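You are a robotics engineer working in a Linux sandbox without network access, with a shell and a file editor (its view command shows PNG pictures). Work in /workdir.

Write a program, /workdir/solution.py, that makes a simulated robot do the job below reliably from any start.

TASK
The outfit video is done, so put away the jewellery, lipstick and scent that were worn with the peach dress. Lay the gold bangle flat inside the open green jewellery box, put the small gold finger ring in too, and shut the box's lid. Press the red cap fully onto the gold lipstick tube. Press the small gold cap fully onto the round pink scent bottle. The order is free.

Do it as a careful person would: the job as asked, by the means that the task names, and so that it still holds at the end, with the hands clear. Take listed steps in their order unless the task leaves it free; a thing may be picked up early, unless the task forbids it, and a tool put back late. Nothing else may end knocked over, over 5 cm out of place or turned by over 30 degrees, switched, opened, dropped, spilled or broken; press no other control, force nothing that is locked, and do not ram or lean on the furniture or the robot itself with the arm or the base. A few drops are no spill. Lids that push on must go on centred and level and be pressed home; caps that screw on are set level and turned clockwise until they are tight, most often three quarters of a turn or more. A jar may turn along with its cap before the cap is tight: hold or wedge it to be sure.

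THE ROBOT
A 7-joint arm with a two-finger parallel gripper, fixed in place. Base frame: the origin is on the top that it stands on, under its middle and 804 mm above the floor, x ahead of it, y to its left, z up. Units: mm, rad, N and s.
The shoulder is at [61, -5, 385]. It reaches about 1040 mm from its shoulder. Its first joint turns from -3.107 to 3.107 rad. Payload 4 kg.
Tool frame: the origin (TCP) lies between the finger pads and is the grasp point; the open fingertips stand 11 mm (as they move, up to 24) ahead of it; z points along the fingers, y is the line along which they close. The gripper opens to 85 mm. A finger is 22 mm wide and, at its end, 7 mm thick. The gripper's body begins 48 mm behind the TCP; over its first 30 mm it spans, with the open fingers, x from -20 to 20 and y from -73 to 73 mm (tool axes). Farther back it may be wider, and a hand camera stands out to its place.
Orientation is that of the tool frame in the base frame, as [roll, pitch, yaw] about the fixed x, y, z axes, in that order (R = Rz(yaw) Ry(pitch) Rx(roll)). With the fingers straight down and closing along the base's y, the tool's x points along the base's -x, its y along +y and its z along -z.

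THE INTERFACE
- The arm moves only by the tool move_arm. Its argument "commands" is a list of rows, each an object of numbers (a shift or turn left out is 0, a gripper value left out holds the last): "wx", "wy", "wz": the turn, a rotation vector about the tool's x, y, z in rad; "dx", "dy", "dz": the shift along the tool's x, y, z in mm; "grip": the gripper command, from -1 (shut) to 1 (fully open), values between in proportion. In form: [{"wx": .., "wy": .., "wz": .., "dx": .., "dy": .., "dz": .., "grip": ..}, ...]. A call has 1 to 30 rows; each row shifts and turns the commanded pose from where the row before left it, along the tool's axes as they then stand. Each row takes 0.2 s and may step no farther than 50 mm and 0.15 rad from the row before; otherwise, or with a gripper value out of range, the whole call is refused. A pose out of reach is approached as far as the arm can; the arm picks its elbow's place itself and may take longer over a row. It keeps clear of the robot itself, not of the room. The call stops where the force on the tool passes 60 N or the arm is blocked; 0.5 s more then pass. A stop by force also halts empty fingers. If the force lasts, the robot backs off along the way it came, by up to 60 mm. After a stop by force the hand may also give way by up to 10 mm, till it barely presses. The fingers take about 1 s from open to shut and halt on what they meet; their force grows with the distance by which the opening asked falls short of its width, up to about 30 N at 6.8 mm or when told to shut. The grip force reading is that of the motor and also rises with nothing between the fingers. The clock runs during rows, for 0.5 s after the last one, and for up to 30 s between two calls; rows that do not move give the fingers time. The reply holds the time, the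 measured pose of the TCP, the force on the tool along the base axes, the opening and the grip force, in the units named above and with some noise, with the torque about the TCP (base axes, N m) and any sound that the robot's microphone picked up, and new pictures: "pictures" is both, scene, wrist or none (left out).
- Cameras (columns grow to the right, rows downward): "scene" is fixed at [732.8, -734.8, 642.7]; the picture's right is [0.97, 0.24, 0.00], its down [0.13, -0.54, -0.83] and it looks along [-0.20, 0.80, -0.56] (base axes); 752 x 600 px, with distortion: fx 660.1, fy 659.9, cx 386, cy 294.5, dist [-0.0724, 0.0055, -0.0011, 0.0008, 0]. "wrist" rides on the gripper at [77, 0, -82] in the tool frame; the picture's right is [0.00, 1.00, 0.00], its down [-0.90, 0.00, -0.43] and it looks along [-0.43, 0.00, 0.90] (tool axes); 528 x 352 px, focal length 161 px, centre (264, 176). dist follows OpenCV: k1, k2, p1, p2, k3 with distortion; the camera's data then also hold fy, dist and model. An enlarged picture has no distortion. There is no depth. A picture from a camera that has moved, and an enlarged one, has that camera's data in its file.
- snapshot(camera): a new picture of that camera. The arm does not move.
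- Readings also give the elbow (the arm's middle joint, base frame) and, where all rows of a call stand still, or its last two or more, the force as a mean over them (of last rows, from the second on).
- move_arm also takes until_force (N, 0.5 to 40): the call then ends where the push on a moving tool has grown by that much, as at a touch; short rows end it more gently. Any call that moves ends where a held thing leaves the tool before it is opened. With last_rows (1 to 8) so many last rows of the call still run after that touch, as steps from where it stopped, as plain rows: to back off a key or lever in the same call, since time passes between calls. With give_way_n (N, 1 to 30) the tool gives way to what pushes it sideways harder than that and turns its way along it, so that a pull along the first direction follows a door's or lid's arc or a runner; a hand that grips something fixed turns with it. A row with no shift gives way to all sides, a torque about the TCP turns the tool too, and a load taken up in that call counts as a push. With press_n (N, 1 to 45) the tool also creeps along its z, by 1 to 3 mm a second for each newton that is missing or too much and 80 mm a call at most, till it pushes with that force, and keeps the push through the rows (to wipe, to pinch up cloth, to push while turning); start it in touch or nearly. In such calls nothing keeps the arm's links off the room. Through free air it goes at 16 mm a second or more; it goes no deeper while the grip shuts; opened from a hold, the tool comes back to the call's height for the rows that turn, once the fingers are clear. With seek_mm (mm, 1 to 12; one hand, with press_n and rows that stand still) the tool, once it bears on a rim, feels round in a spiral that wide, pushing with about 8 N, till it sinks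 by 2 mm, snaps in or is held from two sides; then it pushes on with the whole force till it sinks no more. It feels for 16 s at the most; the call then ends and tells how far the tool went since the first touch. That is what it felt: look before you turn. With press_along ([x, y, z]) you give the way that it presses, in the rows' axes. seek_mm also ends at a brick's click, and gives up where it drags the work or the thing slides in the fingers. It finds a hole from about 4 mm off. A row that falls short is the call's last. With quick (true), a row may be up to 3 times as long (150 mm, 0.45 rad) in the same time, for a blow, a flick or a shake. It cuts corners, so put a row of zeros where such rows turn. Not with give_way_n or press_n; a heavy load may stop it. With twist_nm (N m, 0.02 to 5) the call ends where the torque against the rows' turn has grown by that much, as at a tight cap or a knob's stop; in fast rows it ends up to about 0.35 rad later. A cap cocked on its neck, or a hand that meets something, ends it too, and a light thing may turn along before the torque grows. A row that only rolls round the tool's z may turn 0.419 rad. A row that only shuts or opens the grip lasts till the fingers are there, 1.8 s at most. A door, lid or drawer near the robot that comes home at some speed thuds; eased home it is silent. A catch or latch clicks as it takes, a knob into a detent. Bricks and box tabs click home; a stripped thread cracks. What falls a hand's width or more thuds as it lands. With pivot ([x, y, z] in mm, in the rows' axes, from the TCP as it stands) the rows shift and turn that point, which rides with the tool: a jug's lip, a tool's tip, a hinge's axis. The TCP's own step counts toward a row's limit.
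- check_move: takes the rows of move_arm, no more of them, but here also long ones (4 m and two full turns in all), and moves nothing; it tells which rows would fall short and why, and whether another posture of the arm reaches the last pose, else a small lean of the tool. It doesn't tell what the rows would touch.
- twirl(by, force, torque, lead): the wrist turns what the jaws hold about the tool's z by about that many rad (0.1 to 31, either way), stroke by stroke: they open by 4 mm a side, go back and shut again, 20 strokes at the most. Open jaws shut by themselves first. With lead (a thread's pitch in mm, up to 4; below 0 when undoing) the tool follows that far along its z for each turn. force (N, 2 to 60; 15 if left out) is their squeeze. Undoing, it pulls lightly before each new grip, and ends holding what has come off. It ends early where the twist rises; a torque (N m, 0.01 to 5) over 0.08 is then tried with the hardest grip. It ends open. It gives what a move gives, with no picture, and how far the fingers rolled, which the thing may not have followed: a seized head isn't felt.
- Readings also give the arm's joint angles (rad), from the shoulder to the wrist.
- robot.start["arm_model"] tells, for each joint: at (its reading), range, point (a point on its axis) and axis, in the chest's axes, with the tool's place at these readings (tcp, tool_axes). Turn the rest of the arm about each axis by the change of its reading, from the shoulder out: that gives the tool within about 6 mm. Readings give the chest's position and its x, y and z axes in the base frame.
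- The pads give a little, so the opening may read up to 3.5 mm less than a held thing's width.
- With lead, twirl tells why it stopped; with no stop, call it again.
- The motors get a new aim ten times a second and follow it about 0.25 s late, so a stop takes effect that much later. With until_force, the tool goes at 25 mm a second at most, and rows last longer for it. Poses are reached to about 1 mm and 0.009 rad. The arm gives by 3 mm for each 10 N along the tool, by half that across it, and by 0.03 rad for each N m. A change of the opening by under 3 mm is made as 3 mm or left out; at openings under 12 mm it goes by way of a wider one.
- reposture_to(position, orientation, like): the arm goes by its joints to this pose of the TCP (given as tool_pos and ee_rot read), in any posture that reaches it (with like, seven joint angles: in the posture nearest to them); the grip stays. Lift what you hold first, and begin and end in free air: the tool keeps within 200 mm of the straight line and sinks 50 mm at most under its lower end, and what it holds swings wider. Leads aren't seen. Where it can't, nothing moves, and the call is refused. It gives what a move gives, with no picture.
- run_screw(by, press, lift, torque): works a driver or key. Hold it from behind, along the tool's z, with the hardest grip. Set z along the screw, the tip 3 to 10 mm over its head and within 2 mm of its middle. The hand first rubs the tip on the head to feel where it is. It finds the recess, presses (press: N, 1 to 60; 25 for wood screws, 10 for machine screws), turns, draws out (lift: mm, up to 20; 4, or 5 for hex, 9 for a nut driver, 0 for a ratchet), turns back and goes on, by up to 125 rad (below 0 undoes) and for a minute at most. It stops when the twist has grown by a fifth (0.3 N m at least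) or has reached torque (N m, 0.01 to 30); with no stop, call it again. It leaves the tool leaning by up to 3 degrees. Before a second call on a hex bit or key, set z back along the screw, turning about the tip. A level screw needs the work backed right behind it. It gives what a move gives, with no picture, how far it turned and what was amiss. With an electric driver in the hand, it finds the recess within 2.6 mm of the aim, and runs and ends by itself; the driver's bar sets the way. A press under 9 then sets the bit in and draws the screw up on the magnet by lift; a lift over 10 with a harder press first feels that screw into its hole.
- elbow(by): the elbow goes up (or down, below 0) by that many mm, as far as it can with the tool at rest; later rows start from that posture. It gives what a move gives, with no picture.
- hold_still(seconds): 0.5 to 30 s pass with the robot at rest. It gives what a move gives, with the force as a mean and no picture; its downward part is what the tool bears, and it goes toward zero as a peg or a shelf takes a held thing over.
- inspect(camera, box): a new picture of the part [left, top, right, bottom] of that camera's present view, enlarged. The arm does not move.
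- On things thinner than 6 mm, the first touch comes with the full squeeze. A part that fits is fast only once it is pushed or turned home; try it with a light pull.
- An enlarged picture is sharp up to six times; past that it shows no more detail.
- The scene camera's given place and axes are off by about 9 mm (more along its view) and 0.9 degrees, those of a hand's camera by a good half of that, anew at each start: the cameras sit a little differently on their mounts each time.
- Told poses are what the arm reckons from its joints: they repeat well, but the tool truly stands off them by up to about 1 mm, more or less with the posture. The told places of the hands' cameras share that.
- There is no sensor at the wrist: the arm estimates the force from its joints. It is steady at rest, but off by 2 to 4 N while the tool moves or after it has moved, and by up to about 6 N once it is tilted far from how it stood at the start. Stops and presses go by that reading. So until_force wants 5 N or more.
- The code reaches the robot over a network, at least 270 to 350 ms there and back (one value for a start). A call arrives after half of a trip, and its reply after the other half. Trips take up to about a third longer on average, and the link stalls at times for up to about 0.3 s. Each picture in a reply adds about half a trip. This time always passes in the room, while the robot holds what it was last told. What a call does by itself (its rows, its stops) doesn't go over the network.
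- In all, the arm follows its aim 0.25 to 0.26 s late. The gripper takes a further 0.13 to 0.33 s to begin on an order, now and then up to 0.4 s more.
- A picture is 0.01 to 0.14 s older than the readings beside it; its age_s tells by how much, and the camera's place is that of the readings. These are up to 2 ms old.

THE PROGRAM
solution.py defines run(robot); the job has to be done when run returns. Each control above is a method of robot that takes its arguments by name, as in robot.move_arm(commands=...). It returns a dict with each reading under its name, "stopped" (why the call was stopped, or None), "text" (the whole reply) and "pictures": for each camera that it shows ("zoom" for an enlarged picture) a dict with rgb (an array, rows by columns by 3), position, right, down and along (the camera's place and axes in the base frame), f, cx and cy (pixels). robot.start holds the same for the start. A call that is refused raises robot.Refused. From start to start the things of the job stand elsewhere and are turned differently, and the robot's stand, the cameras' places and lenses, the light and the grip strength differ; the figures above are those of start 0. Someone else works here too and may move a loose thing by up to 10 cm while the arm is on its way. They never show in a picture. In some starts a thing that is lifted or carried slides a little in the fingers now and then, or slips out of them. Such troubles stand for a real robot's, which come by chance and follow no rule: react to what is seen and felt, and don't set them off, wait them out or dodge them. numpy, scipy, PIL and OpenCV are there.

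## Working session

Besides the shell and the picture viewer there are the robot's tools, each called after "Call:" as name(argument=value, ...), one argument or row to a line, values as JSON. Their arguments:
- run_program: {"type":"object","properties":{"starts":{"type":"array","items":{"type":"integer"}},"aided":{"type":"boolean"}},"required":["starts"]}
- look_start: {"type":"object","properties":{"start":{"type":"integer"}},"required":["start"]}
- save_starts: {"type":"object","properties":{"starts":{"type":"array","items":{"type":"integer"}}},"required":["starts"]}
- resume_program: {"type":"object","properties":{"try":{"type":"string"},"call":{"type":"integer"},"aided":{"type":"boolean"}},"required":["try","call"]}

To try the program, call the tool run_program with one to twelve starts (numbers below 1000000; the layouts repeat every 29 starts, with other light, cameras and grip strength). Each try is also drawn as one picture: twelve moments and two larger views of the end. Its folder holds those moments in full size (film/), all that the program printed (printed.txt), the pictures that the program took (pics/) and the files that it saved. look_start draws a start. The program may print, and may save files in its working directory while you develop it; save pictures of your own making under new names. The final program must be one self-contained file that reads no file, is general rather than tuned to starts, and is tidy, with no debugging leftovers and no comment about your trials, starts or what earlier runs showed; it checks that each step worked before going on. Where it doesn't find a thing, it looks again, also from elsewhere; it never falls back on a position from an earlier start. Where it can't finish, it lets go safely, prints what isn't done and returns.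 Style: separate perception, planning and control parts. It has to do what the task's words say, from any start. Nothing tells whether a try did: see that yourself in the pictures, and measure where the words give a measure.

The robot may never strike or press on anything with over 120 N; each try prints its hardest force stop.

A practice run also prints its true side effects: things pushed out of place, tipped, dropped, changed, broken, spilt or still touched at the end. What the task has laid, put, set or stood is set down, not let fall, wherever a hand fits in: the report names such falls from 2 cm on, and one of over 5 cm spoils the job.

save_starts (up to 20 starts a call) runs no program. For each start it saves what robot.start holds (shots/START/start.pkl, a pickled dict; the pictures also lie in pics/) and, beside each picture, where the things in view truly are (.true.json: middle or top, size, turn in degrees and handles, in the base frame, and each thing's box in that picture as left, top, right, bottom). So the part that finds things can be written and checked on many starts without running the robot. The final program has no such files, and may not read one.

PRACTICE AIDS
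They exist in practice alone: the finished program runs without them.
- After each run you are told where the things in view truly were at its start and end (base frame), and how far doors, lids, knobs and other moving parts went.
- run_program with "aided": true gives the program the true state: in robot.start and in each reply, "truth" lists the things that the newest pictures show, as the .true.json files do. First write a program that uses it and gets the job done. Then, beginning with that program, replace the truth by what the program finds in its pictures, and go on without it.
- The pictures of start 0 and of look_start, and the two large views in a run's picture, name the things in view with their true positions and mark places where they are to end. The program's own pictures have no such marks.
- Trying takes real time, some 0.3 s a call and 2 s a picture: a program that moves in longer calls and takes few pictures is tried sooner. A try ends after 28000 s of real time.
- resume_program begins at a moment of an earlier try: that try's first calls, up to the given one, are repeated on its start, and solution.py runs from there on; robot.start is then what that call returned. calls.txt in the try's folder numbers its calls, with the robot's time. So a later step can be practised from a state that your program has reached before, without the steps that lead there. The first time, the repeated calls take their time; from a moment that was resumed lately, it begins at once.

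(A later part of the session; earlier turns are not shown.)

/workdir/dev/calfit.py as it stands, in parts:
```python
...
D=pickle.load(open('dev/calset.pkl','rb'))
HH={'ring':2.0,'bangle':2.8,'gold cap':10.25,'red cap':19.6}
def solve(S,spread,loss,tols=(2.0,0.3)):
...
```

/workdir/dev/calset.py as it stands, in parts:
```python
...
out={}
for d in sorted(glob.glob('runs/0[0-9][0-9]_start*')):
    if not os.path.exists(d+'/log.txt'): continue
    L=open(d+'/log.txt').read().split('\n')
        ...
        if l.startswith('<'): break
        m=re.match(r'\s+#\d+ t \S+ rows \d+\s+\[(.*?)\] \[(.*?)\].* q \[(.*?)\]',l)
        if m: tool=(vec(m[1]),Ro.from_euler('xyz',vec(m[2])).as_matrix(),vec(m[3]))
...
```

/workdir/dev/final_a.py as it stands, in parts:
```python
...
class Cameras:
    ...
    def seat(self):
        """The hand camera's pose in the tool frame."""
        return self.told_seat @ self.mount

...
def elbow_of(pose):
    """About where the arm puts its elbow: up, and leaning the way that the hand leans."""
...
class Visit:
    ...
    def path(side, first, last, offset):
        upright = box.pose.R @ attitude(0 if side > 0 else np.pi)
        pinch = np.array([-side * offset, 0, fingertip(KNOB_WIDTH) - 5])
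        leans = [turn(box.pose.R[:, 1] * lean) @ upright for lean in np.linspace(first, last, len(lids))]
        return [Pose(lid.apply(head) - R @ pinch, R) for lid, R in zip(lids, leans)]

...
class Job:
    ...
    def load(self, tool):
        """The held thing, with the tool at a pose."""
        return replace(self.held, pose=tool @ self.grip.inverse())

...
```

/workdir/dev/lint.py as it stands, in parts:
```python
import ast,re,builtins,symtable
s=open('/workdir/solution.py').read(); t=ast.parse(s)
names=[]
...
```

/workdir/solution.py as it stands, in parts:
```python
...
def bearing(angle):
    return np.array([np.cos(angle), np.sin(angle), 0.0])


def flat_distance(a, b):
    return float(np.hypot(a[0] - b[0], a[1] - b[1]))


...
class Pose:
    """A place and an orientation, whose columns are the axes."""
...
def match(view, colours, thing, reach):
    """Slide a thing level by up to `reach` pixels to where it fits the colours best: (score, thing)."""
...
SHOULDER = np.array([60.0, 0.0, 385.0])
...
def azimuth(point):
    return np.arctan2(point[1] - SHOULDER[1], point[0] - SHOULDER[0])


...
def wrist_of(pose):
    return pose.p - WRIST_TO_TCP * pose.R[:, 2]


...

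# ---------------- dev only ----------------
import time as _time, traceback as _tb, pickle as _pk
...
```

```bash
cd /workdir && cat > dev/caljoint.py <<'EOF'
import sys; sys.path.insert(0,'dev')
from calfit import *
M=pickle.load(open('shots/0/start.pkl','rb'))['arm_model']
def axes(q):
    P=np.array(M['point'])+[0,0,384.5]; A=np.array(M['axis']); R=np.eye(3); t=np.zeros(3); o=[]
    for p,a,d in zip(P,A,q-np.array(M['at'])):
        p=R@p+t; a=R@a; a/=np.linalg.norm(a); o.append((p,a)); T=Ro.from_rotvec(a*d).as_matrix(); R=T@R; t=T@(t-p)+p
    return o,R@(np.array(M['tcp'])+[0,0,384.5])+t
def solvej(S,sj,t=0.15,loss='linear',verbose=False):
    mids=[s['foot']+[0,0,HH[s['name']]] for s in S]
    uv=[(lambda l:l[:2]/l[2])((m-s['cam'][0])@s['cam'][1]) for m,s in zip(mids,S)]
    p0=np.mean(mids,0); p0[2]=HH[S[0]['name']]
    AX=[axes(s['tool'][2])[0] for s in S]
    spread=np.concatenate([[30,30,10,5,5,8,.01,.01,.01],np.ones(7)*sj])
    def misses(v):
        v=v*spread; o=[]
        for s,u,ax in zip(S,uv,AX):
            w=sum(a*d for (p,a),d in zip(ax,v[9:])); sh=sum(np.cross(a*d,s['cam'][0]-p) for (p,a),d in zip(ax,v[9:]))
            R0=Ro.from_rotvec(w).as_matrix()@s['cam'][1]
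            R=R0@Ro.from_rotvec(v[6:9]).as_matrix(); c=s['cam'][0]+sh+R0@v[3:6]
            l=(p0+v[:3]-c)@R
            o.append((l[:2]/l[2]-u)*l[2])
        return np.array(o)
    v=np.zeros(len(spread))
    v=least_squares(lambda v:np.append(misses(v)/t,v),v,loss=loss).x
    return v*spread,p0+(v*spread)[:3],misses(v)
if __name__=='__main__':
    for k in sys.argv[1:]:
        S=D[k]; tr=np.mean([s['foot']+[0,0,HH[s['name']]]-s['err'] for s in S if s['err'] is not None],0)
        print(k,'truth',tr)
        for sj in (1e-6,0.001,0.003,0.01):
            v,p,m=solvej(S,sj); print(sj,'point',p-tr,'mount',v[3:6],np.degrees(v[6:9]),'dq mrad',v[9:]*1000,'\n   ',np.linalg.norm(m,axis=1))
EOF
python dev/caljoint.py 044_start304 041_start8 021_start23 024_start100 042_start156
```

```text
044_start304 truth [ 619.  -317.    -1.9]
1e-06 point [ 1.44 -1.97 -1.17] mount [-5.47 -5.77 -4.56] [-0.38  0.27  0.04] dq mrad [-0. -0. -0. -0.  0.  0. -0.] 
    [0.84 1.37 0.79 1.22 1.25 0.59 0.41 0.96 3.57 1.35 0.89 0.64]
0.001 point [-0.45 -1.73  1.12] mount [-3.62 -4.48 -5.46] [-0.23  0.    0.05] dq mrad [-0.01 -0.76 -2.09 -1.41  6.18  3.81  0.18] 
    [0.36 0.22 0.08 0.11 0.37 0.07 0.16 0.08 0.4  0.01 0.13 0.07]
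0.003 point [-0.68 -1.31  1.17] mount [-3.55 -4.17 -5.61] [-0.2  -0.01  0.07] dq mrad [-0.08  0.24 -2.45 -2.12  6.28  4.6   0.75] 
    [0.35 0.27 0.13 0.1  0.29 0.09 0.19 0.05 0.18 0.07 0.09 0.14]
0.01 point [-0.99 -1.52  1.1 ] mount [-3.55 -4.04 -5.67] [-0.2  -0.01  0.08] dq mrad [-0.82  0.82 -2.59 -2.47  6.21  4.87  0.96] 
    [0.34 0.27 0.15 0.09 0.27 0.1  0.19 0.03 0.15 0.08 0.1  0.18]
041_start8 truth [392.   76.    2.1]
1e-06 point [-1.84  0.94  0.78] mount [ 0.35  0.67 -0.08] [0.21 0.03 0.19] dq mrad [-0.  0.  0. -0. -0. -0.  0.] 
    [0.12 0.69 0.43 0.6  0.66 0.49 0.48 0.6  0.5  0.8  0.68]
0.001 point [-0.36  0.3   0.13] mount [-0.26  0.61 -0.71] [0.18 0.08 0.37] dq mrad [ 0.    1.46  0.62  0.07  0.02 -3.29  0.4 ] 
    [0.06 0.17 0.12 0.1  0.19 0.07 0.12 0.06 0.23 0.1  0.07]
0.003 point [-0.24  0.31  0.09] mount [-0.37  0.56 -0.85] [0.17 0.09 0.37] dq mrad [ 0.    1.57  0.4   0.22  0.1  -3.81  0.12] 
    [0.06 0.11 0.09 0.06 0.19 0.04 0.15 0.04 0.21 0.07 0.06]
0.01 point [-0.23  0.3   0.12] mount [-0.41  0.56 -0.92] [0.16 0.1  0.36] dq mrad [-0.07  1.65  0.3   0.23  0.11 -3.92 -0.22] 
    [0.06 0.09 0.08 0.06 0.19 0.03 0.15 0.04 0.21 0.06 0.06]
021_start23 truth [713.  -23.   -1.9]
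1e-06 point [1.14 0.37 0.02] mount [-0.71 -3.28  3.92] [ 0.13 -0.37  0.36] dq mrad [ 0.  0.  0.  0. -0.  0. -0.] 
    [0.4  0.33 0.15 0.3  0.37 0.19 0.37 0.26 0.53 0.16 0.67 0.56]
0.001 point [-0.81 -0.68 -0.51] mount [-0.69 -2.83  4.09] [ 0.16 -0.37  0.35] dq mrad [-0.    1.45  1.72  1.32 -0.32  0.63 -0.49] 
    [0.09 0.1  0.11 0.14 0.13 0.16 0.11 0.09 0.09 0.14 0.15 0.1 ]
0.003 point [-1.14 -0.86 -0.7 ] mount [-0.75 -2.65  4.02] [ 0.18 -0.35  0.32] dq mrad [-0.    2.53  1.99  0.76 -0.32  1.03 -1.26] 
    [0.09 0.08 0.12 0.12 0.11 0.16 0.1  0.06 0.03 0.15 0.07 0.06]
0.01 point [-1.22 -0.85 -0.79] mount [-0.79 -2.57  3.97] [ 0.18 -0.34  0.3 ] dq mrad [ 0.04  3.04  2.02  0.44 -0.33  1.18 -1.57] 
    [0.09 0.07 0.12 0.11 0.11 0.15 0.1  0.05 0.04 0.15 0.06 0.06]
024_start100 truth [ 607. -169.   -1.]
1e-06 point [ 0.43 -1.41  0.11] mount [-2.08 -1.99 -2.99] [-0.38 -0.59 -0.04] dq mrad [-0.  0. -0.  0. -0.  0.  0.] 
    [0.23 0.38 0.35 0.16 0.26 0.27 0.24 0.09 0.65 0.31 0.27 0.33]
0.001 point [ 0.69 -0.32  0.05] mount [-2.64 -1.86 -2.87] [-0.36 -0.51 -0.01] dq mrad [-0.    0.18 -0.66 -0.1  -1.37  0.14  1.1 ] 
    [0.09 0.2  0.24 0.1  0.02 0.25 0.14 0.19 0.1  0.26 0.14 0.13]
0.003 point [ 0.75 -0.08 -0.05] mount [-2.75 -1.77 -2.97] [-0.36 -0.52  0.1 ] dq mrad [-0.03  0.85 -0.93 -0.71 -1.54  0.42  3.26] 
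    [0.06 0.15 0.21 0.14 0.06 0.16 0.17 0.15 0.09 0.25 0.13 0.06]
0.01 point [ 0.7  -0.19 -0.1 ] mount [-2.78 -1.71 -3.03] [-0.36 -0.52  0.15] dq mrad [-0.37  1.28 -1.   -1.1  -1.6   0.6   4.2 ] 
    [0.08 0.12 0.2  0.16 0.09 0.13 0.18 0.13 0.1  0.25 0.12 0.04]
042_start156 truth [718. -18.  -1.]
1e-06 point [ 0.73 -0.49 -0.21] mount [-4.24 -0.44  0.79] [-0.16 -0.16 -0.04] dq mrad [-0.  0.  0.  0. -0. -0.  0.] 
    [0.12 0.15 0.13 0.23 0.06 0.03 0.09 0.04 0.09 0.07 0.14 0.1 ]
0.001 point [ 0.68 -0.51 -0.49] mount [-4.35 -0.48  0.86] [-0.17 -0.15 -0.03] dq mrad [-0.    0.32  0.02  0.23 -0.21 -0.31 -0.  ] 
    [0.06 0.06 0.12 0.13 0.02 0.   0.1  0.01 0.07 0.06 0.07 0.09]
0.003 point [ 0.57 -0.4  -0.6 ] mount [-4.35 -0.4   0.81] [-0.17 -0.15 -0.03] dq mrad [-0.02  0.76 -0.18  0.05 -0.24 -0.26 -0.03] 
    [0.05 0.06 0.12 0.12 0.02 0.   0.09 0.01 0.07 0.07 0.07 0.09]
0.01 point [ 0.45 -0.43 -0.72] mount [-4.34 -0.32  0.74] [-0.16 -0.16 -0.03] dq mrad [-0.28  1.23 -0.39 -0.19 -0.27 -0.19 -0.05] 
    [0.05 0.07 0.12 0.12 0.03 0.01 0.09 0.02 0.06 0.08 0.07 0.08]
```

```bash
cd /workdir && cat > dev/flips.py <<'EOF'
import sys,re,glob,os; sys.path.insert(0,'dev')
import numpy as np
from caljoint import axes
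import importlib.util
sp=importlib.util.spec_from_file_location('S','solution.py'); S=importlib.util.module_from_spec(sp); sys.modules['S']=S
src=open('solution.py').read().split('# ---------------- dev only')[0]; exec(compile(src,'S','exec'),S.__dict__)
from scipy.spatial.transform import Rotation as Ro
def vec(s): return np.array([float(x) for x in s.replace(',',' ').split()])
def under(pose):
    wrist=S.wrist_of(pose); span,out=np.linalg.norm(wrist-S.SHOULDER),S.flat_distance(wrist,S.SHOULDER)
    bend=np.arccos(np.clip((S.FOREARM**2+span**2-S.UPPER_ARM**2)/(2*S.FOREARM*span),-1,1))
    slope,outward=np.arctan2(wrist[2]-S.SHOULDER[2],out)-bend,S.bearing(S.azimuth(wrist))
    return pose.R[:,2]@(outward*np.cos(slope-np.pi/2)+S.UP*np.sin(slope-np.pi/2))
def moves(d):
    step='';
    for l in open(d+'/log.txt'):
        if l.startswith('> '): step=l.split('#')[0][2:].strip()
        m=re.match(r'\s+#(\d+) t \S+ rows (\S+).*?\[(.*?)\] \[(.*?)\].* q \[(.*?)\]',l)
        if m: yield int(m[1]),step,S.Pose(vec(m[3]),Ro.from_euler('xyz',vec(m[4])).as_matrix()),vec(m[5]),m[2]
if __name__=='__main__':
    lo=sys.argv[1] if len(sys.argv)>1 else '020'; N=0; U=[]
    for d in sorted(glob.glob('runs/0[0-9][0-9]_start*')):
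        if os.path.basename(d)<lo or not os.path.exists(d+'/log.txt'): continue
        mv=list(moves(d))
        if not mv: continue
        N+=1; fl=[];was=False; worst=(0,)
        for n,step,pose,q,_ in mv:
            e=axes(q)[0][3][0]; f=q[5]<0 or abs(q[4])>1.7
            if not was: U.append((under(pose),f))
            if f and not was: fl.append('#%d %s u%.2f'%(n,step,under(pose)))
            was=f
            if -e[1]>worst[0] and e[0]<260: worst=(-e[1],n,step,e.round(),f)
        if fl or worst[0]>190: print(os.path.basename(d),fl[:4],len(fl),'| elbow',worst[1:] if worst[0]>150 else '')
    U=np.array(U); print(N)
    for a,b in zip([-1,-.2,0,.1,.2,.3,.4,.5],[-.2,0,.1,.2,.3,.4,.5,1.1]):
        s=(U[:,0]>=a)&(U[:,0]<b); print(a,b,s.sum(),int(U[s,1].sum()))
EOF
python dev/flips.py 022 | cut -c1-230
```

```text
023_start31 ['#45 calibrate u-0.08'] 1 | elbow (1, 'withdraw', array([ 232., -157.,  735.]), np.False_)
023_start32 [] 0 | elbow (51, 'calibrate', array([ 160., -281.,  682.]), np.False_)
023_start44 ['#245 sees_in_place u-0.40'] 1 | elbow 
023_start51 [] 0 | elbow (50, 'calibrate', array([  67., -198.,  756.]), np.False_)
024_start100 [] 0 | elbow (52, 'calibrate', array([ 176., -242.,  709.]), np.False_)
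024_start101 [] 0 | elbow (56, 'calibrate', array([ 218., -256.,  679.]), np.False_)
024_start104 [] 0 | elbow (50, 'calibrate', array([ 107., -323.,  650.]), np.False_)
024_start106 ['#45 calibrate u-0.14', '#155 sees_in_place u-0.07'] 2 | elbow (51, 'calibrate', array([ 164., -172.,  754.]), np.False_)
024_start107 ['#88 set_down u-0.17', '#132 set_down u-0.09'] 2 | elbow (51, 'calibrate', array([ 108., -323.,  650.]), np.False_)
024_start108 ['#45 calibrate u-0.13', '#203 sees_in_place u-0.06'] 2 | elbow (51, 'calibrate', array([ 160., -212.,  734.]), np.False_)
024_start109 [] 0 | elbow (48, 'calibrate', array([  12., -294.,  682.]), np.False_)
025_start113 [] 0 | elbow (52, 'calibrate', array([ 214., -255.,  682.]), np.False_)
025_start118 ['#45 calibrate u-0.07'] 1 | elbow (1, 'withdraw', array([ 217., -215.,  710.]), np.False_)
025_start119 [] 0 | elbow (52, 'calibrate', array([ 188., -269.,  682.]), np.False_)
025_start120 [] 0 | elbow (1, 'withdraw', array([ 217., -216.,  710.]), np.False_)
026_start107 [] 0 | elbow (50, 'calibrate', array([ 140., -317.,  650.]), np.False_)
026_start108 ['#45 calibrate u-0.14'] 1 | elbow (51, 'calibrate', array([ 182., -201.,  733.]), np.False_)
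027_start103 ['#44 calibrate u-0.03'] 1 | elbow 
027_start108 ['#45 calibrate u-0.13'] 1 | elbow (51, 'calibrate', array([ 163., -171.,  755.]), np.False_)
028_start122 [] 0 | elbow (51, 'calibrate', array([ 222., -214.,  709.]), np.False_)
028_start124 ['#326 sees_in_place u-0.30'] 1 | elbow (50, 'calibrate', array([ 143., -179.,  756.]), np.False_)
028_start125 [] 0 | elbow (50, 'calibrate', array([ 175., -242.,  709.]), np.False_)
028_start129 [] 0 | elbow (53, 'calibrate', array([ 223., -215.,  708.]), np.False_)
028_start130 [] 0 | elbow (51, 'calibrate', array([ 217., -256.,  679.]), np.False_)
028_start131 [] 0 | elbow (49, 'calibrate', array([ 243., -197.,  708.]), np.False_)
028_start132 [] 0 | elbow (50, 'calibrate', array([ 189., -270.,  681.]), np.False_)
028_start133 [] 0 | elbow (51, 'calibrate', array([ 176., -242.,  708.]), np.False_)
029_start135 ['#43 calibrate u-0.13'] 1 | elbow 
029_start136 ['#89 set_down u-0.18', '#132 set_down u-0.10'] 2 | elbow (51, 'calibrate', array([ 163., -282.,  680.]), np.False_)
029_start137 ['#58 calibrate u-0.11', '#103 set_down u-0.05', '#216 sees_in_place u-0.10'] 3 | elbow (64, 'calibrate', array([ 181., -201.,  734.]), np.False_)
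029_start138 [] 0 | elbow (50, 'calibrate', array([  87., -197.,  756.]), np.False_)
029_start143 [] 0 | elbow (52, 'withdraw', array([ 238., -239.,  682.]), np.False_)
030_start147 ['#43 calibrate u-0.07'] 1 | elbow 
030_start157 ['#401 put_back u0.12'] 1 | elbow 
030_start159 [] 0 | elbow (55, 'calibrate', array([ 243., -239.,  679.]), np.False_)
030_start160 ['#158 search ring u-0.08', '#213 search ring u-0.08', '#262 search ring u-0.08', '#444 search ring u-0.08'] 11 | elbow (539, 'measure ring', array([ 126., -261.,  708.]), np.False_)
030_start161 [] 0 | elbow (50, 'calibrate', array([ 188., -269.,  681.]), np.False_)
030_start162 [] 0 | elbow (50, 'calibrate', array([ 151., -252.,  709.]), np.False_)
030_start164 ['#45 calibrate u-0.11'] 1 | elbow (51, 'calibrate', array([ 164., -172.,  754.]), np.False_)
040_start131 [] 0 | elbow (50, 'calibrate', array([ 243., -197.,  708.]), np.False_)
040_start8 ['#94 search red cap u-0.37'] 1 | elbow 
041_start131 ['#220 sees_in_place u-0.57', '#242 measure red cap u-0.33'] 2 | elbow (49, 'calibrate', array([ 243., -197.,  708.]), np.False_)
041_start8 ['#302 sees_in_place u-0.13'] 1 | elbow 
042_start160 [] 0 | elbow (50, 'calibrate', array([ 243., -197.,  708.]), np.False_)
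042_start177 ['#262 measure gold cap u-0.15'] 1 | elbow 
042_start189 [] 0 | elbow (50, 'calibrate', array([ 222., -214.,  709.]), np.False_)
042_start193 ['#45 calibrate u-0.11', '#159 sees_in_place u-0.06'] 2 | elbow (51, 'calibrate', array([ 180., -161.,  754.]), np.False_)
044_start304 [] 0 | elbow (264, 'calibrate', array([ 191., -270.,  679.]), np.False_)
044_start309 ['#43 calibrate u-0.10', '#94 calibrate u-0.10'] 2 | elbow (50, 'withdraw', array([  74., -351.,  617.]), np.True_)
93
-1 -0.2 5 5
-0.2 0 94 36
0 0.1 119 0
0.1 0.2 332 1
0.2 0.3 587 0
0.3 0.4 1617 0
0.4 0.5 2958 0
0.5 1.1 11113 0
```

```bash
cd /workdir && cat > dev/shelf.py <<'EOF'
import sys,json,glob,os; sys.path.insert(0,'dev')
from flips import *
def room():
    R={}
    for f in glob.glob('shots/*/**/*.true.json',recursive=True):
        n=int(f.split('/')[1]); t=json.load(open(f)); t=t if isinstance(t,list) else t.get('things',[])
        for x in t:
            if x['name']=='polish tin': R[n%29]=(np.array(x['centre']),np.radians(x.get('yaw',x.get('turn',0))))
    return R
R=room()
if __name__=='__main__':
    print(len(R),{k:(v[0][:2].tolist(),round(np.degrees(v[1]))) for k,v in sorted(R.items())})
EOF
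python dev/shelf.py; f=$(ls shots/0/pics/*.true.json | head -1); head -c 600 $f; ls shots | wc -l
```

```text
18 {1: ([360.0, 120.0], 180), 3: ([339.0, -170.0], 135), 4: ([445.0, -134.0], 135), 5: ([410.0, -170.0], 135), 6: ([445.0, -134.0], 135), 7: ([360.0, 120.0], 180), 8: ([640.0, 180.0], 0), 10: ([481.0, -170.0], 135), 13: ([410.0, -170.0], 135), 14: ([339.0, -170.0], 135), 15: ([640.0, 180.0], 0), 17: ([481.0, -170.0], 135), 18: ([410.0, -240.0], 135), 20: ([339.0, -170.0], 135), 22: ([410.0, -240.0], 135), 23: ([445.0, -134.0], 135), 24: ([410.0, -170.0], 135), 27: ([481.0, -170.0], 135)}
{"time_s": 0.0, "things": [{"name": "bangle", "centre": [687.0, -231.0, -1.0], "size": [75.0, 75.0, 8.0], "yaw": -5.0, "tilt": 0, "foot_top_z": [-5.0, 3.0], "box": [423, 483, 481, 532]}, {"name": "jewellery box", "top": [503.0, 96.0, 2.0], "size": [92.0, 140.0], "yaw": 60.0}, {"name": "ring", "centre": [634.0, -17.0, -2.0], "size": [28.0, 24.0, 5.0], "yaw": 100.0, "tilt": 0, "foot_top_z": [-5.0, 1.0], "box": [430, 378, 446, 390]}, {"name": "jewellery box", "centre": [503.0, 96.0, 21.0], "size": [110.0, 160.0, 50.0], "yaw": 60.0, "tilt": 0, "foot_top_z": [-4.0, 46.0], "box": [314, 273, 431, 36429
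```

```bash
cd /workdir && cat > dev/shelf2.py <<'EOF'
import sys; sys.path.insert(0,'dev')
from shelf import *
for k,v in {12:((410,120),180),11:((445,-134),135),19:((410,-170),135),21:((375,-205),135),16:((339,-170),135)}.items(): R[k]=(np.array([*v[0],0.]),np.radians(v[1]))
def spray(n):
    c,a=R[n%29]; return c*[1,1,0]+141*S.bearing(a)+380*S.bearing(a+np.pi/2),S.bearing(a+np.pi/2)
def clearance(q,n):
    ax,_=axes(q); s,w=spray(n); pts=np.vstack([np.linspace(ax[1][0],ax[3][0],12),np.linspace(ax[3][0],ax[5][0],8)])
    d=np.hypot(np.linalg.norm((pts-s)[:,:2],axis=1),np.maximum(0,pts[:,2]-660)); return d.min(),(s-ax[3][0])@w,ax[3][0]
if __name__=='__main__':
  A=[]
  for d in sorted(glob.glob('runs/0[0-9][0-9]_start*')):
    n=int(d.split('start')[1])
    if os.path.basename(d)<sys.argv[1] or not os.path.exists(d+'/log.txt') or n%29 not in R: continue
    best={}
    for k,step,pose,q,_ in moves(d):
        c,w,e=clearance(q,n); key='cal' if step=='calibrate' else 'job'
        if k>3 and step!='withdraw' and c<best.get(key,(1e9,))[0]: best[key]=(round(c),round(w),k,step,e.round().tolist(),S.elbow_of(pose).round().tolist())
    if best and min(b[0] for b in best.values())<int(sys.argv[2]): print(os.path.basename(d),n%29,best.get('cal',[0])[:2],best.get('cal',[0]*6)[4:],best.get('job'))
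EOF
python dev/shelf2.py 028 210 | cut -c1-250
```

```text
028_start122 6 (170, 165) ([222.0, -214.0, 709.0], [250.0, -152.0, 729.0]) (267, 299, 11, 'search scent bottle', [308.0, -111.0, 706.0], [323.0, -114.0, 693.0])
028_start126 10 (189, 170) ([202.0, -188.0, 733.0], [223.0, -172.0, 733.0]) (267, 308, 304, 'seated gold cap', [401.0, -193.0, 538.0], [409.0, -173.0, 544.0])
028_start128 12 (181, 166) ([345.0, -94.0, 680.0], [340.0, -35.0, 697.0]) (281, 271, 7, 'get_bearings', [224.0, 11.0, 772.0], [239.0, 19.0, 765.0])
028_start133 17 (126, 113) ([176.0, -242.0, 708.0], [195.0, -216.0, 720.0]) (267, 308, 312, 'seated gold cap', [401.0, -193.0, 538.0], [406.0, -191.0, 530.0])
029_start136 20 (200, 177) ([163.0, -282.0, 680.0], [201.0, -227.0, 710.0]) (295, 293, 265, 'take', [285.0, -240.0, 647.0], [296.0, -219.0, 656.0])
029_start143 27 (191, 189) ([281.0, -240.0, 650.0], [306.0, -128.0, 701.0]) (191, 194, 5, 'get_bearings', [197.0, -149.0, 754.0], [202.0, -165.0, 745.0])
030_start146 1 (160, 142) ([263.0, -118.0, 734.0], [252.0, -65.0, 754.0]) (290, 344, 112, 'measure ring', [350.0, 84.0, 678.0], [332.0, 89.0, 694.0])
030_start157 12 (208, 195) ([353.0, -65.0, 679.0], [343.0, -33.0, 695.0]) (188, 195, 803, 'search jewellery box', [251.0, -65.0, 754.0], [264.0, -60.0, 748.0])
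030_start162 17 (107, 88) ([151.0, -252.0, 709.0], [194.0, -216.0, 720.0]) (245, 262, 22, 'search ring', [349.0, -204.0, 613.0], [360.0, -168.0, 628.0])
042_start186 12 (181, 166) ([345.0, -94.0, 680.0], [341.0, -38.0, 696.0]) (291, 325, 109, 'measure ring', [407.0, 65.0, 613.0], [394.0, 101.0, 621.0])
044_start309 19 (35, 15) ([74.0, -351.0, 617.0], [172.0, -161.0, 757.0]) (265, 279, 296, 'measure gold cap', [342.0, -245.0, 578.0], [377.0, -189.0, 587.0])
```

```bash
cd /workdir && cat > dev/flips2.py <<'EOF'
import sys; sys.path.insert(0,'dev')
from flips import *
import collections
E=collections.defaultdict(list)
for d in sorted(glob.glob('runs/0[0-9][0-9]_start*')):
    if os.path.basename(d)<'023' or not os.path.exists(d+'/log.txt'): continue
    seq=[]
    for n,step,pose,q,rows in moves(d):
        e=axes(q)[0][3][0]; f=q[5]<0 or abs(q[4])>1.7; err=np.linalg.norm(e-S.elbow_of(pose))
        if n>4: E[(f,step=='calibrate')].append(err)
        if f and step!='calibrate' and (not seq or abs(seq[-1][2]-under(pose))>0.1): seq.append((n,step[:9],round(under(pose),2),'q5 %.1f q7 %.1f e%d'%(q[4],q[6],err)))
    if seq and max(int(s[3].split('e')[1]) for s in seq)>110: print(os.path.basename(d),[' '.join(map(str,s)) for s in seq if int(s[3].split('e')[1])>110][:5])
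for k,v in E.items(): print(k,len(v),np.percentile(v,[50,90,99,100]).round())
EOF
python dev/flips2.py | cut -c1-300
```

```text
030_start157 ['401 put_back 0.12 q5 1.7 q7 -0.3 e189']
041_start8 ['302 sees_in_p -0.13 q5 -1.8 q7 -0.1 e234']
044_start309 ['50 withdraw 0.49 q5 -2.0 q7 3.0 e282']
(np.False_, False) 15533 [ 30.  80. 147. 255.]
(np.False_, True) 1192 [ 47. 110. 170. 324.]
(np.True_, True) 17 [ 37. 148. 244. 256.]
(np.True_, False) 73 [ 30. 134. 254. 282.]
```

```bash
cd /workdir && cat > dev/calcheck.py <<'EOF'
"""Real-data check: re-triangulate the later two-view measures under the old and the joint-offset calibration."""
import sys,re,os,json,glob; sys.path.insert(0,'dev')
from caljoint import *
def vec(s): return np.array([float(x) for x in s.replace(',',' ').split()])
seen={}
for k,S in D.items():
    if len(S)>=11 and len({s['name'] for s in S})==1 and k>'022' and not k.endswith('304'): seen[k.split('start')[1]]=k
res={}
for n,k in seen.items():
    S=D[k]; seat=(S[0]['tool'][1].T@(S[0]['cam'][0]-S[0]['tool'][0]),S[0]['tool'][1].T@S[0]['cam'][1])
    L=open('runs/%s/log.txt'%k).read().split('\n'); ms=[l for l in L if l.startswith('mount')]
    if len(ms)!=1: continue
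    g=re.findall(r'\[(.*?)\]',ms[0]); old=np.concatenate([np.zeros(3),vec(g[0]),np.radians(vec(g[1])),np.zeros(7)])
    def cam(tool,v):
        ax=axes(tool[2])[0]; c=tool[0]+tool[1]@seat[0]; R=tool[1]@seat[1]
        w=sum(a*d for (p,a),d in zip(ax,v[9:])); sh=sum(np.cross(a*d,c-p) for (p,a),d in zip(ax,v[9:]))
        R0=Ro.from_rotvec(w).as_matrix()@R; return c+sh+R0@v[3:6],R0@Ro.from_rotvec(v[6:9]).as_matrix()
    sols={'old':old,**{(sj,t):solvej(S,sj,t)[0] for sj,t in ((0.0005,.15),(0.001,.15),(0.002,.15),(0.002,.3))}}
    tools=[];step='';items=[]
    for l in L[L.index(ms[0]):]:
        if l.startswith('> '): step=l; tools=[]
        m=re.match(r'\s+#\d+ t \S+ rows \d+\s+\[(.*?)\] \[(.*?)\].* q \[(.*?)\]',l)
        if m: tools.append((vec(m[1]),Ro.from_euler('xyz',vec(m[2])).as_matrix(),vec(m[3])))
        m=re.match(r'\s+#\d+ fit (.*?) 2 sup (\S+) \[(.*?)\].*ERR \[(.*?)\]',l)
        if m and step.startswith('> measure') and len(tools)>=2 and float(m[2])>0.8 and m[1]!='jewellery box' and np.linalg.norm(vec(m[4]))<5:
            p=vec(m[3])+[0,0,10]; row={}
            for tag,v in sols.items():
                A=np.zeros((3,3));b=np.zeros(3)
                for tl in tools[-2:]:
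                    c0,R0=cam(tl,old); c,R=cam(tl,v); r=R@R0.T@(p-c0); r/=np.linalg.norm(r); P=np.eye(3)-np.outer(r,r); A+=P;b+=P@c
                row[tag]=vec(m[4])+np.linalg.solve(A,b)-p
            items.append((p,row))
    for tag in sols:
        if len(items)>=4:
            e=np.array([r[tag] for p,r in items]); P=np.array([p for p,r in items])
            J=np.column_stack([-P[:,1],P[:,0]-60]).ravel(); a=J@e[:,:2].ravel()/(J@J)
            res.setdefault(tag,[]).append([np.sqrt(np.mean(e[:,:2]**2)),np.sqrt(np.mean((e[:,:2].ravel()-a*J)**2)),np.sqrt(np.mean(e[:,2]**2)),np.std(e[:,2])])
for tag,v in res.items(): print(tag,len(v),'mean',np.mean(v,0),'p90',np.percentile(v,90,axis=0),'max',np.max(v,0))
EOF
time python dev/calcheck.py
```

```text
old 72 mean [0.71 0.58 0.66 0.55] p90 [1.08 0.92 0.87 0.74] max [1.28 1.25 1.35 1.21]
(0.0005, 0.15) 72 mean [0.66 0.53 0.65 0.55] p90 [0.88 0.77 0.93 0.75] max [1.17 0.99 1.11 0.99]
(0.001, 0.15) 72 mean [0.67 0.52 0.66 0.56] p90 [0.93 0.77 0.98 0.78] max [1.14 0.85 1.13 0.96]
(0.002, 0.15) 72 mean [0.68 0.53 0.69 0.57] p90 [0.97 0.8  1.   0.81] max [1.15 0.97 1.31 0.98]
(0.002, 0.3) 72 mean [0.67 0.52 0.66 0.55] p90 [0.93 0.79 0.98 0.79] max [1.11 0.86 1.13 0.94]
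real	1m0.498s
user	1m0.493s
sys	0m0.075s
```

```bash
cd /workdir && cat > solution.py <<'EOF'
def run(robot):
    r = robot.inspect(camera="wrist", box=[0, 0, 200, 133])
    print(list(r), r.get("joint angles"))
    print(robot.start["chest position"], robot.start["chest axes"], robot.start["arm_model"]["point"][:2])
EOF
```

```text
(no output)
```

Call:
run_program(
  starts=[304],
  aided=true,
)

```text
start 304: the program ran to its end; ended at 1 s after 1 calls; force stops 0; side effects: none; picture: runs/045_start304/film.png
truly, at the start (base frame, mm): bangle middle [800.0, -308.0, -1.0], turned -71.0 degrees; jewellery box top [616.0, -91.0, 2.0], turned -126.0 degrees; ring middle [619.0, -317.0, -2.0], turned 123.0 degrees; jewellery box middle [616.0, -91.0, 21.0], turned -126.0 degrees; jewellery box lid middle [576.0, -148.0, 105.0], turned to 100.0 degrees (shut 0.0, open 100.0); red lipstick middle [150.0, 332.0, 28.0], turned -72.0 degrees; rose scent bottle middle [659.0, -253.0, 31.0], turned 48.0 degrees; red lipstick cap middle [240.0, 212.0, 16.0], turned 135.0 degrees
truly, at the end (base frame, mm): bangle middle [800.0, -308.0, -1.0], turned -71.0 degrees; jewellery box top [616.0, -91.0, 2.0], turned -126.0 degrees; ring middle [619.0, -317.0, -2.0], turned 123.0 degrees; jewellery box middle [616.0, -91.0, 21.0], turned -126.0 degrees; jewellery box lid middle [576.0, -148.0, 105.0], turned to 100.0 degrees (shut 0.0, open 100.0); red lipstick middle [150.0, 332.0, 28.0], turned -72.0 degrees; rose scent bottle middle [659.0, -253.0, 31.0], turned 48.0 degrees; red lipstick cap middle [240.0, 212.0, 16.0], turned 135.0 degrees
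truly, parts that move: jewellery box lid turns from 0 (shut) to 100 (open) degrees: 100 at the start, 100 to 100 on the way, 100 at the end
['stopped', 'text', '2.64 times; it has an f, cx and cy of its own', 'truth', 'pictures'] None
[0.2, 0.0, 384.4] [[1.0, 0.0, 0.0], [0.0, 1.0, 0.0], [0.0, 0.0, 1.0]] [[60.0, 0.0, -128.3], [62.8, -4.6, 0.0]]
```

```bash
cd /workdir && cp dev/final_a.py solution.py; grep -n "mount\|tool_pose\|Cameras(\|Arm(" src/*.py dev/*.py | grep -v "^dev/cal\|final_a" | cut -c1-170 | head -50
```

```text
src/b_shapes.py:55:def tool_pose(reading):
src/d_cameras.py:186:def solve_mount(sightings, point):
src/d_cameras.py:195:        mount, moved = unpack(values)
src/d_cameras.py:196:        return np.array([(view.placed(view.pose @ mount).project(moved) - pixel) * view.depth(point) / view.f
src/d_cameras.py:206:    """Takes pictures and hands them on as Views, with the hand camera's measured mount allowed for."""
src/d_cameras.py:211:        self.told_seat = tool_pose(robot.start).inverse() @ self.whole["wrist"].pose
src/d_cameras.py:212:        self.mount = ORIGIN
src/d_cameras.py:218:        return self.told_seat @ self.mount
src/d_cameras.py:227:        return view.placed(view.pose @ self.mount) if camera == "wrist" else view
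src/f_control.py:19:        return tool_pose(self.reading)
src/g_job.py:19:        self.arm = Arm(robot)
src/g_job.py:20:        self.cameras = Cameras(robot)
src/g_job.py:234:                mount, middle, misses = solve_mount(sightings, thing.middle)
src/g_job.py:237:                    self.cameras.mount, self.table = mount, table
src/g_job.py:254:            old, true_view = self.things[name], view.placed(view.pose @ self.cameras.mount)
dev/conf1.py:10:    mz=[float(re.match(r'mount \[(.*?)\]',l)[1].split()[2]) for l in L if l.startswith('mount')][-1]
dev/dbg15.py:5:start=tool_pose(dict(tool_pos=[702.1, 74.8, 235.9],ee_rot=[-3.138, 0.281, 1.522]))
dev/debug.py:26:                    rel=tool_pose(r).local(e[0]['centre']); o=_STATE.get('rel')
dev/debug.py:67:_sm=solve_mount
dev/debug.py:68:def solve_mount(*a):
dev/debug.py:69:    r=_sm(*a); _log('mount',r[0].p,np.degrees(Rotation.from_matrix(r[0].R).as_rotvec()),r[1],r[2]); return r
dev/dims.py:3:M=pickle.load(open('dev/mounts.pkl','rb'))
dev/dims.py:23:                if x['cam']=='wrist' or x['tag']!='scene': v.pose=remounted(v.pose,M[s])
dev/dims2.py:3:M=pickle.load(open('/workdir/dev/mounts.pkl','rb'))
dev/dims2.py:16:            v=View.of(x['pic']); v.pose=remounted(v.pose,M[s])
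dev/elb1.py:8:        if m: yield int(m[1]),step,m[2],tool_pose(dict(tool_pos=eval(m[3]),ee_rot=eval(m[4]))),np.array([float(x) for x in m[5].split()])
dev/exp_cap.py:3:    rb=_resumed(robot); arm=Arm(rb)
dev/exp_hold.py:8:    rb=R(); arm=Arm(rb); cam=Cameras(rb)
dev/inhand2.py:6:    m=[l for l in L if l.startswith('mount')][-1]; v=[np.array(x.split(),float) for x in re.findall(r'\[([^\]]*)\]',m)]
dev/inhand2.py:7:    seat=tool_pose(st).inverse()@View.of(st['pictures']['wrist']).pose@Pose(v[0],turn(np.radians(v[1])))
dev/lib.py:7:def remounted(camera, mount): return camera @ Pose(mount[:3], turn(mount[3:]))
dev/sup.py:2:M=pickle.load(open('/workdir/dev/mounts.pkl','rb'))
dev/sup.py:10:        v=View.of(x['pic']); v.pose=remounted(v.pose,M[s]); th=true_thing(d['T'],n,d['z0'])
dev/v2.py:3:M=pickle.load(open('/workdir/dev/mounts.pkl','rb'))
dev/v2.py:10:            v=View.of(x['pic']); v.pose=remounted(v.pose,M[s]); th=true_thing(d['T'],n,d['z0'])
```

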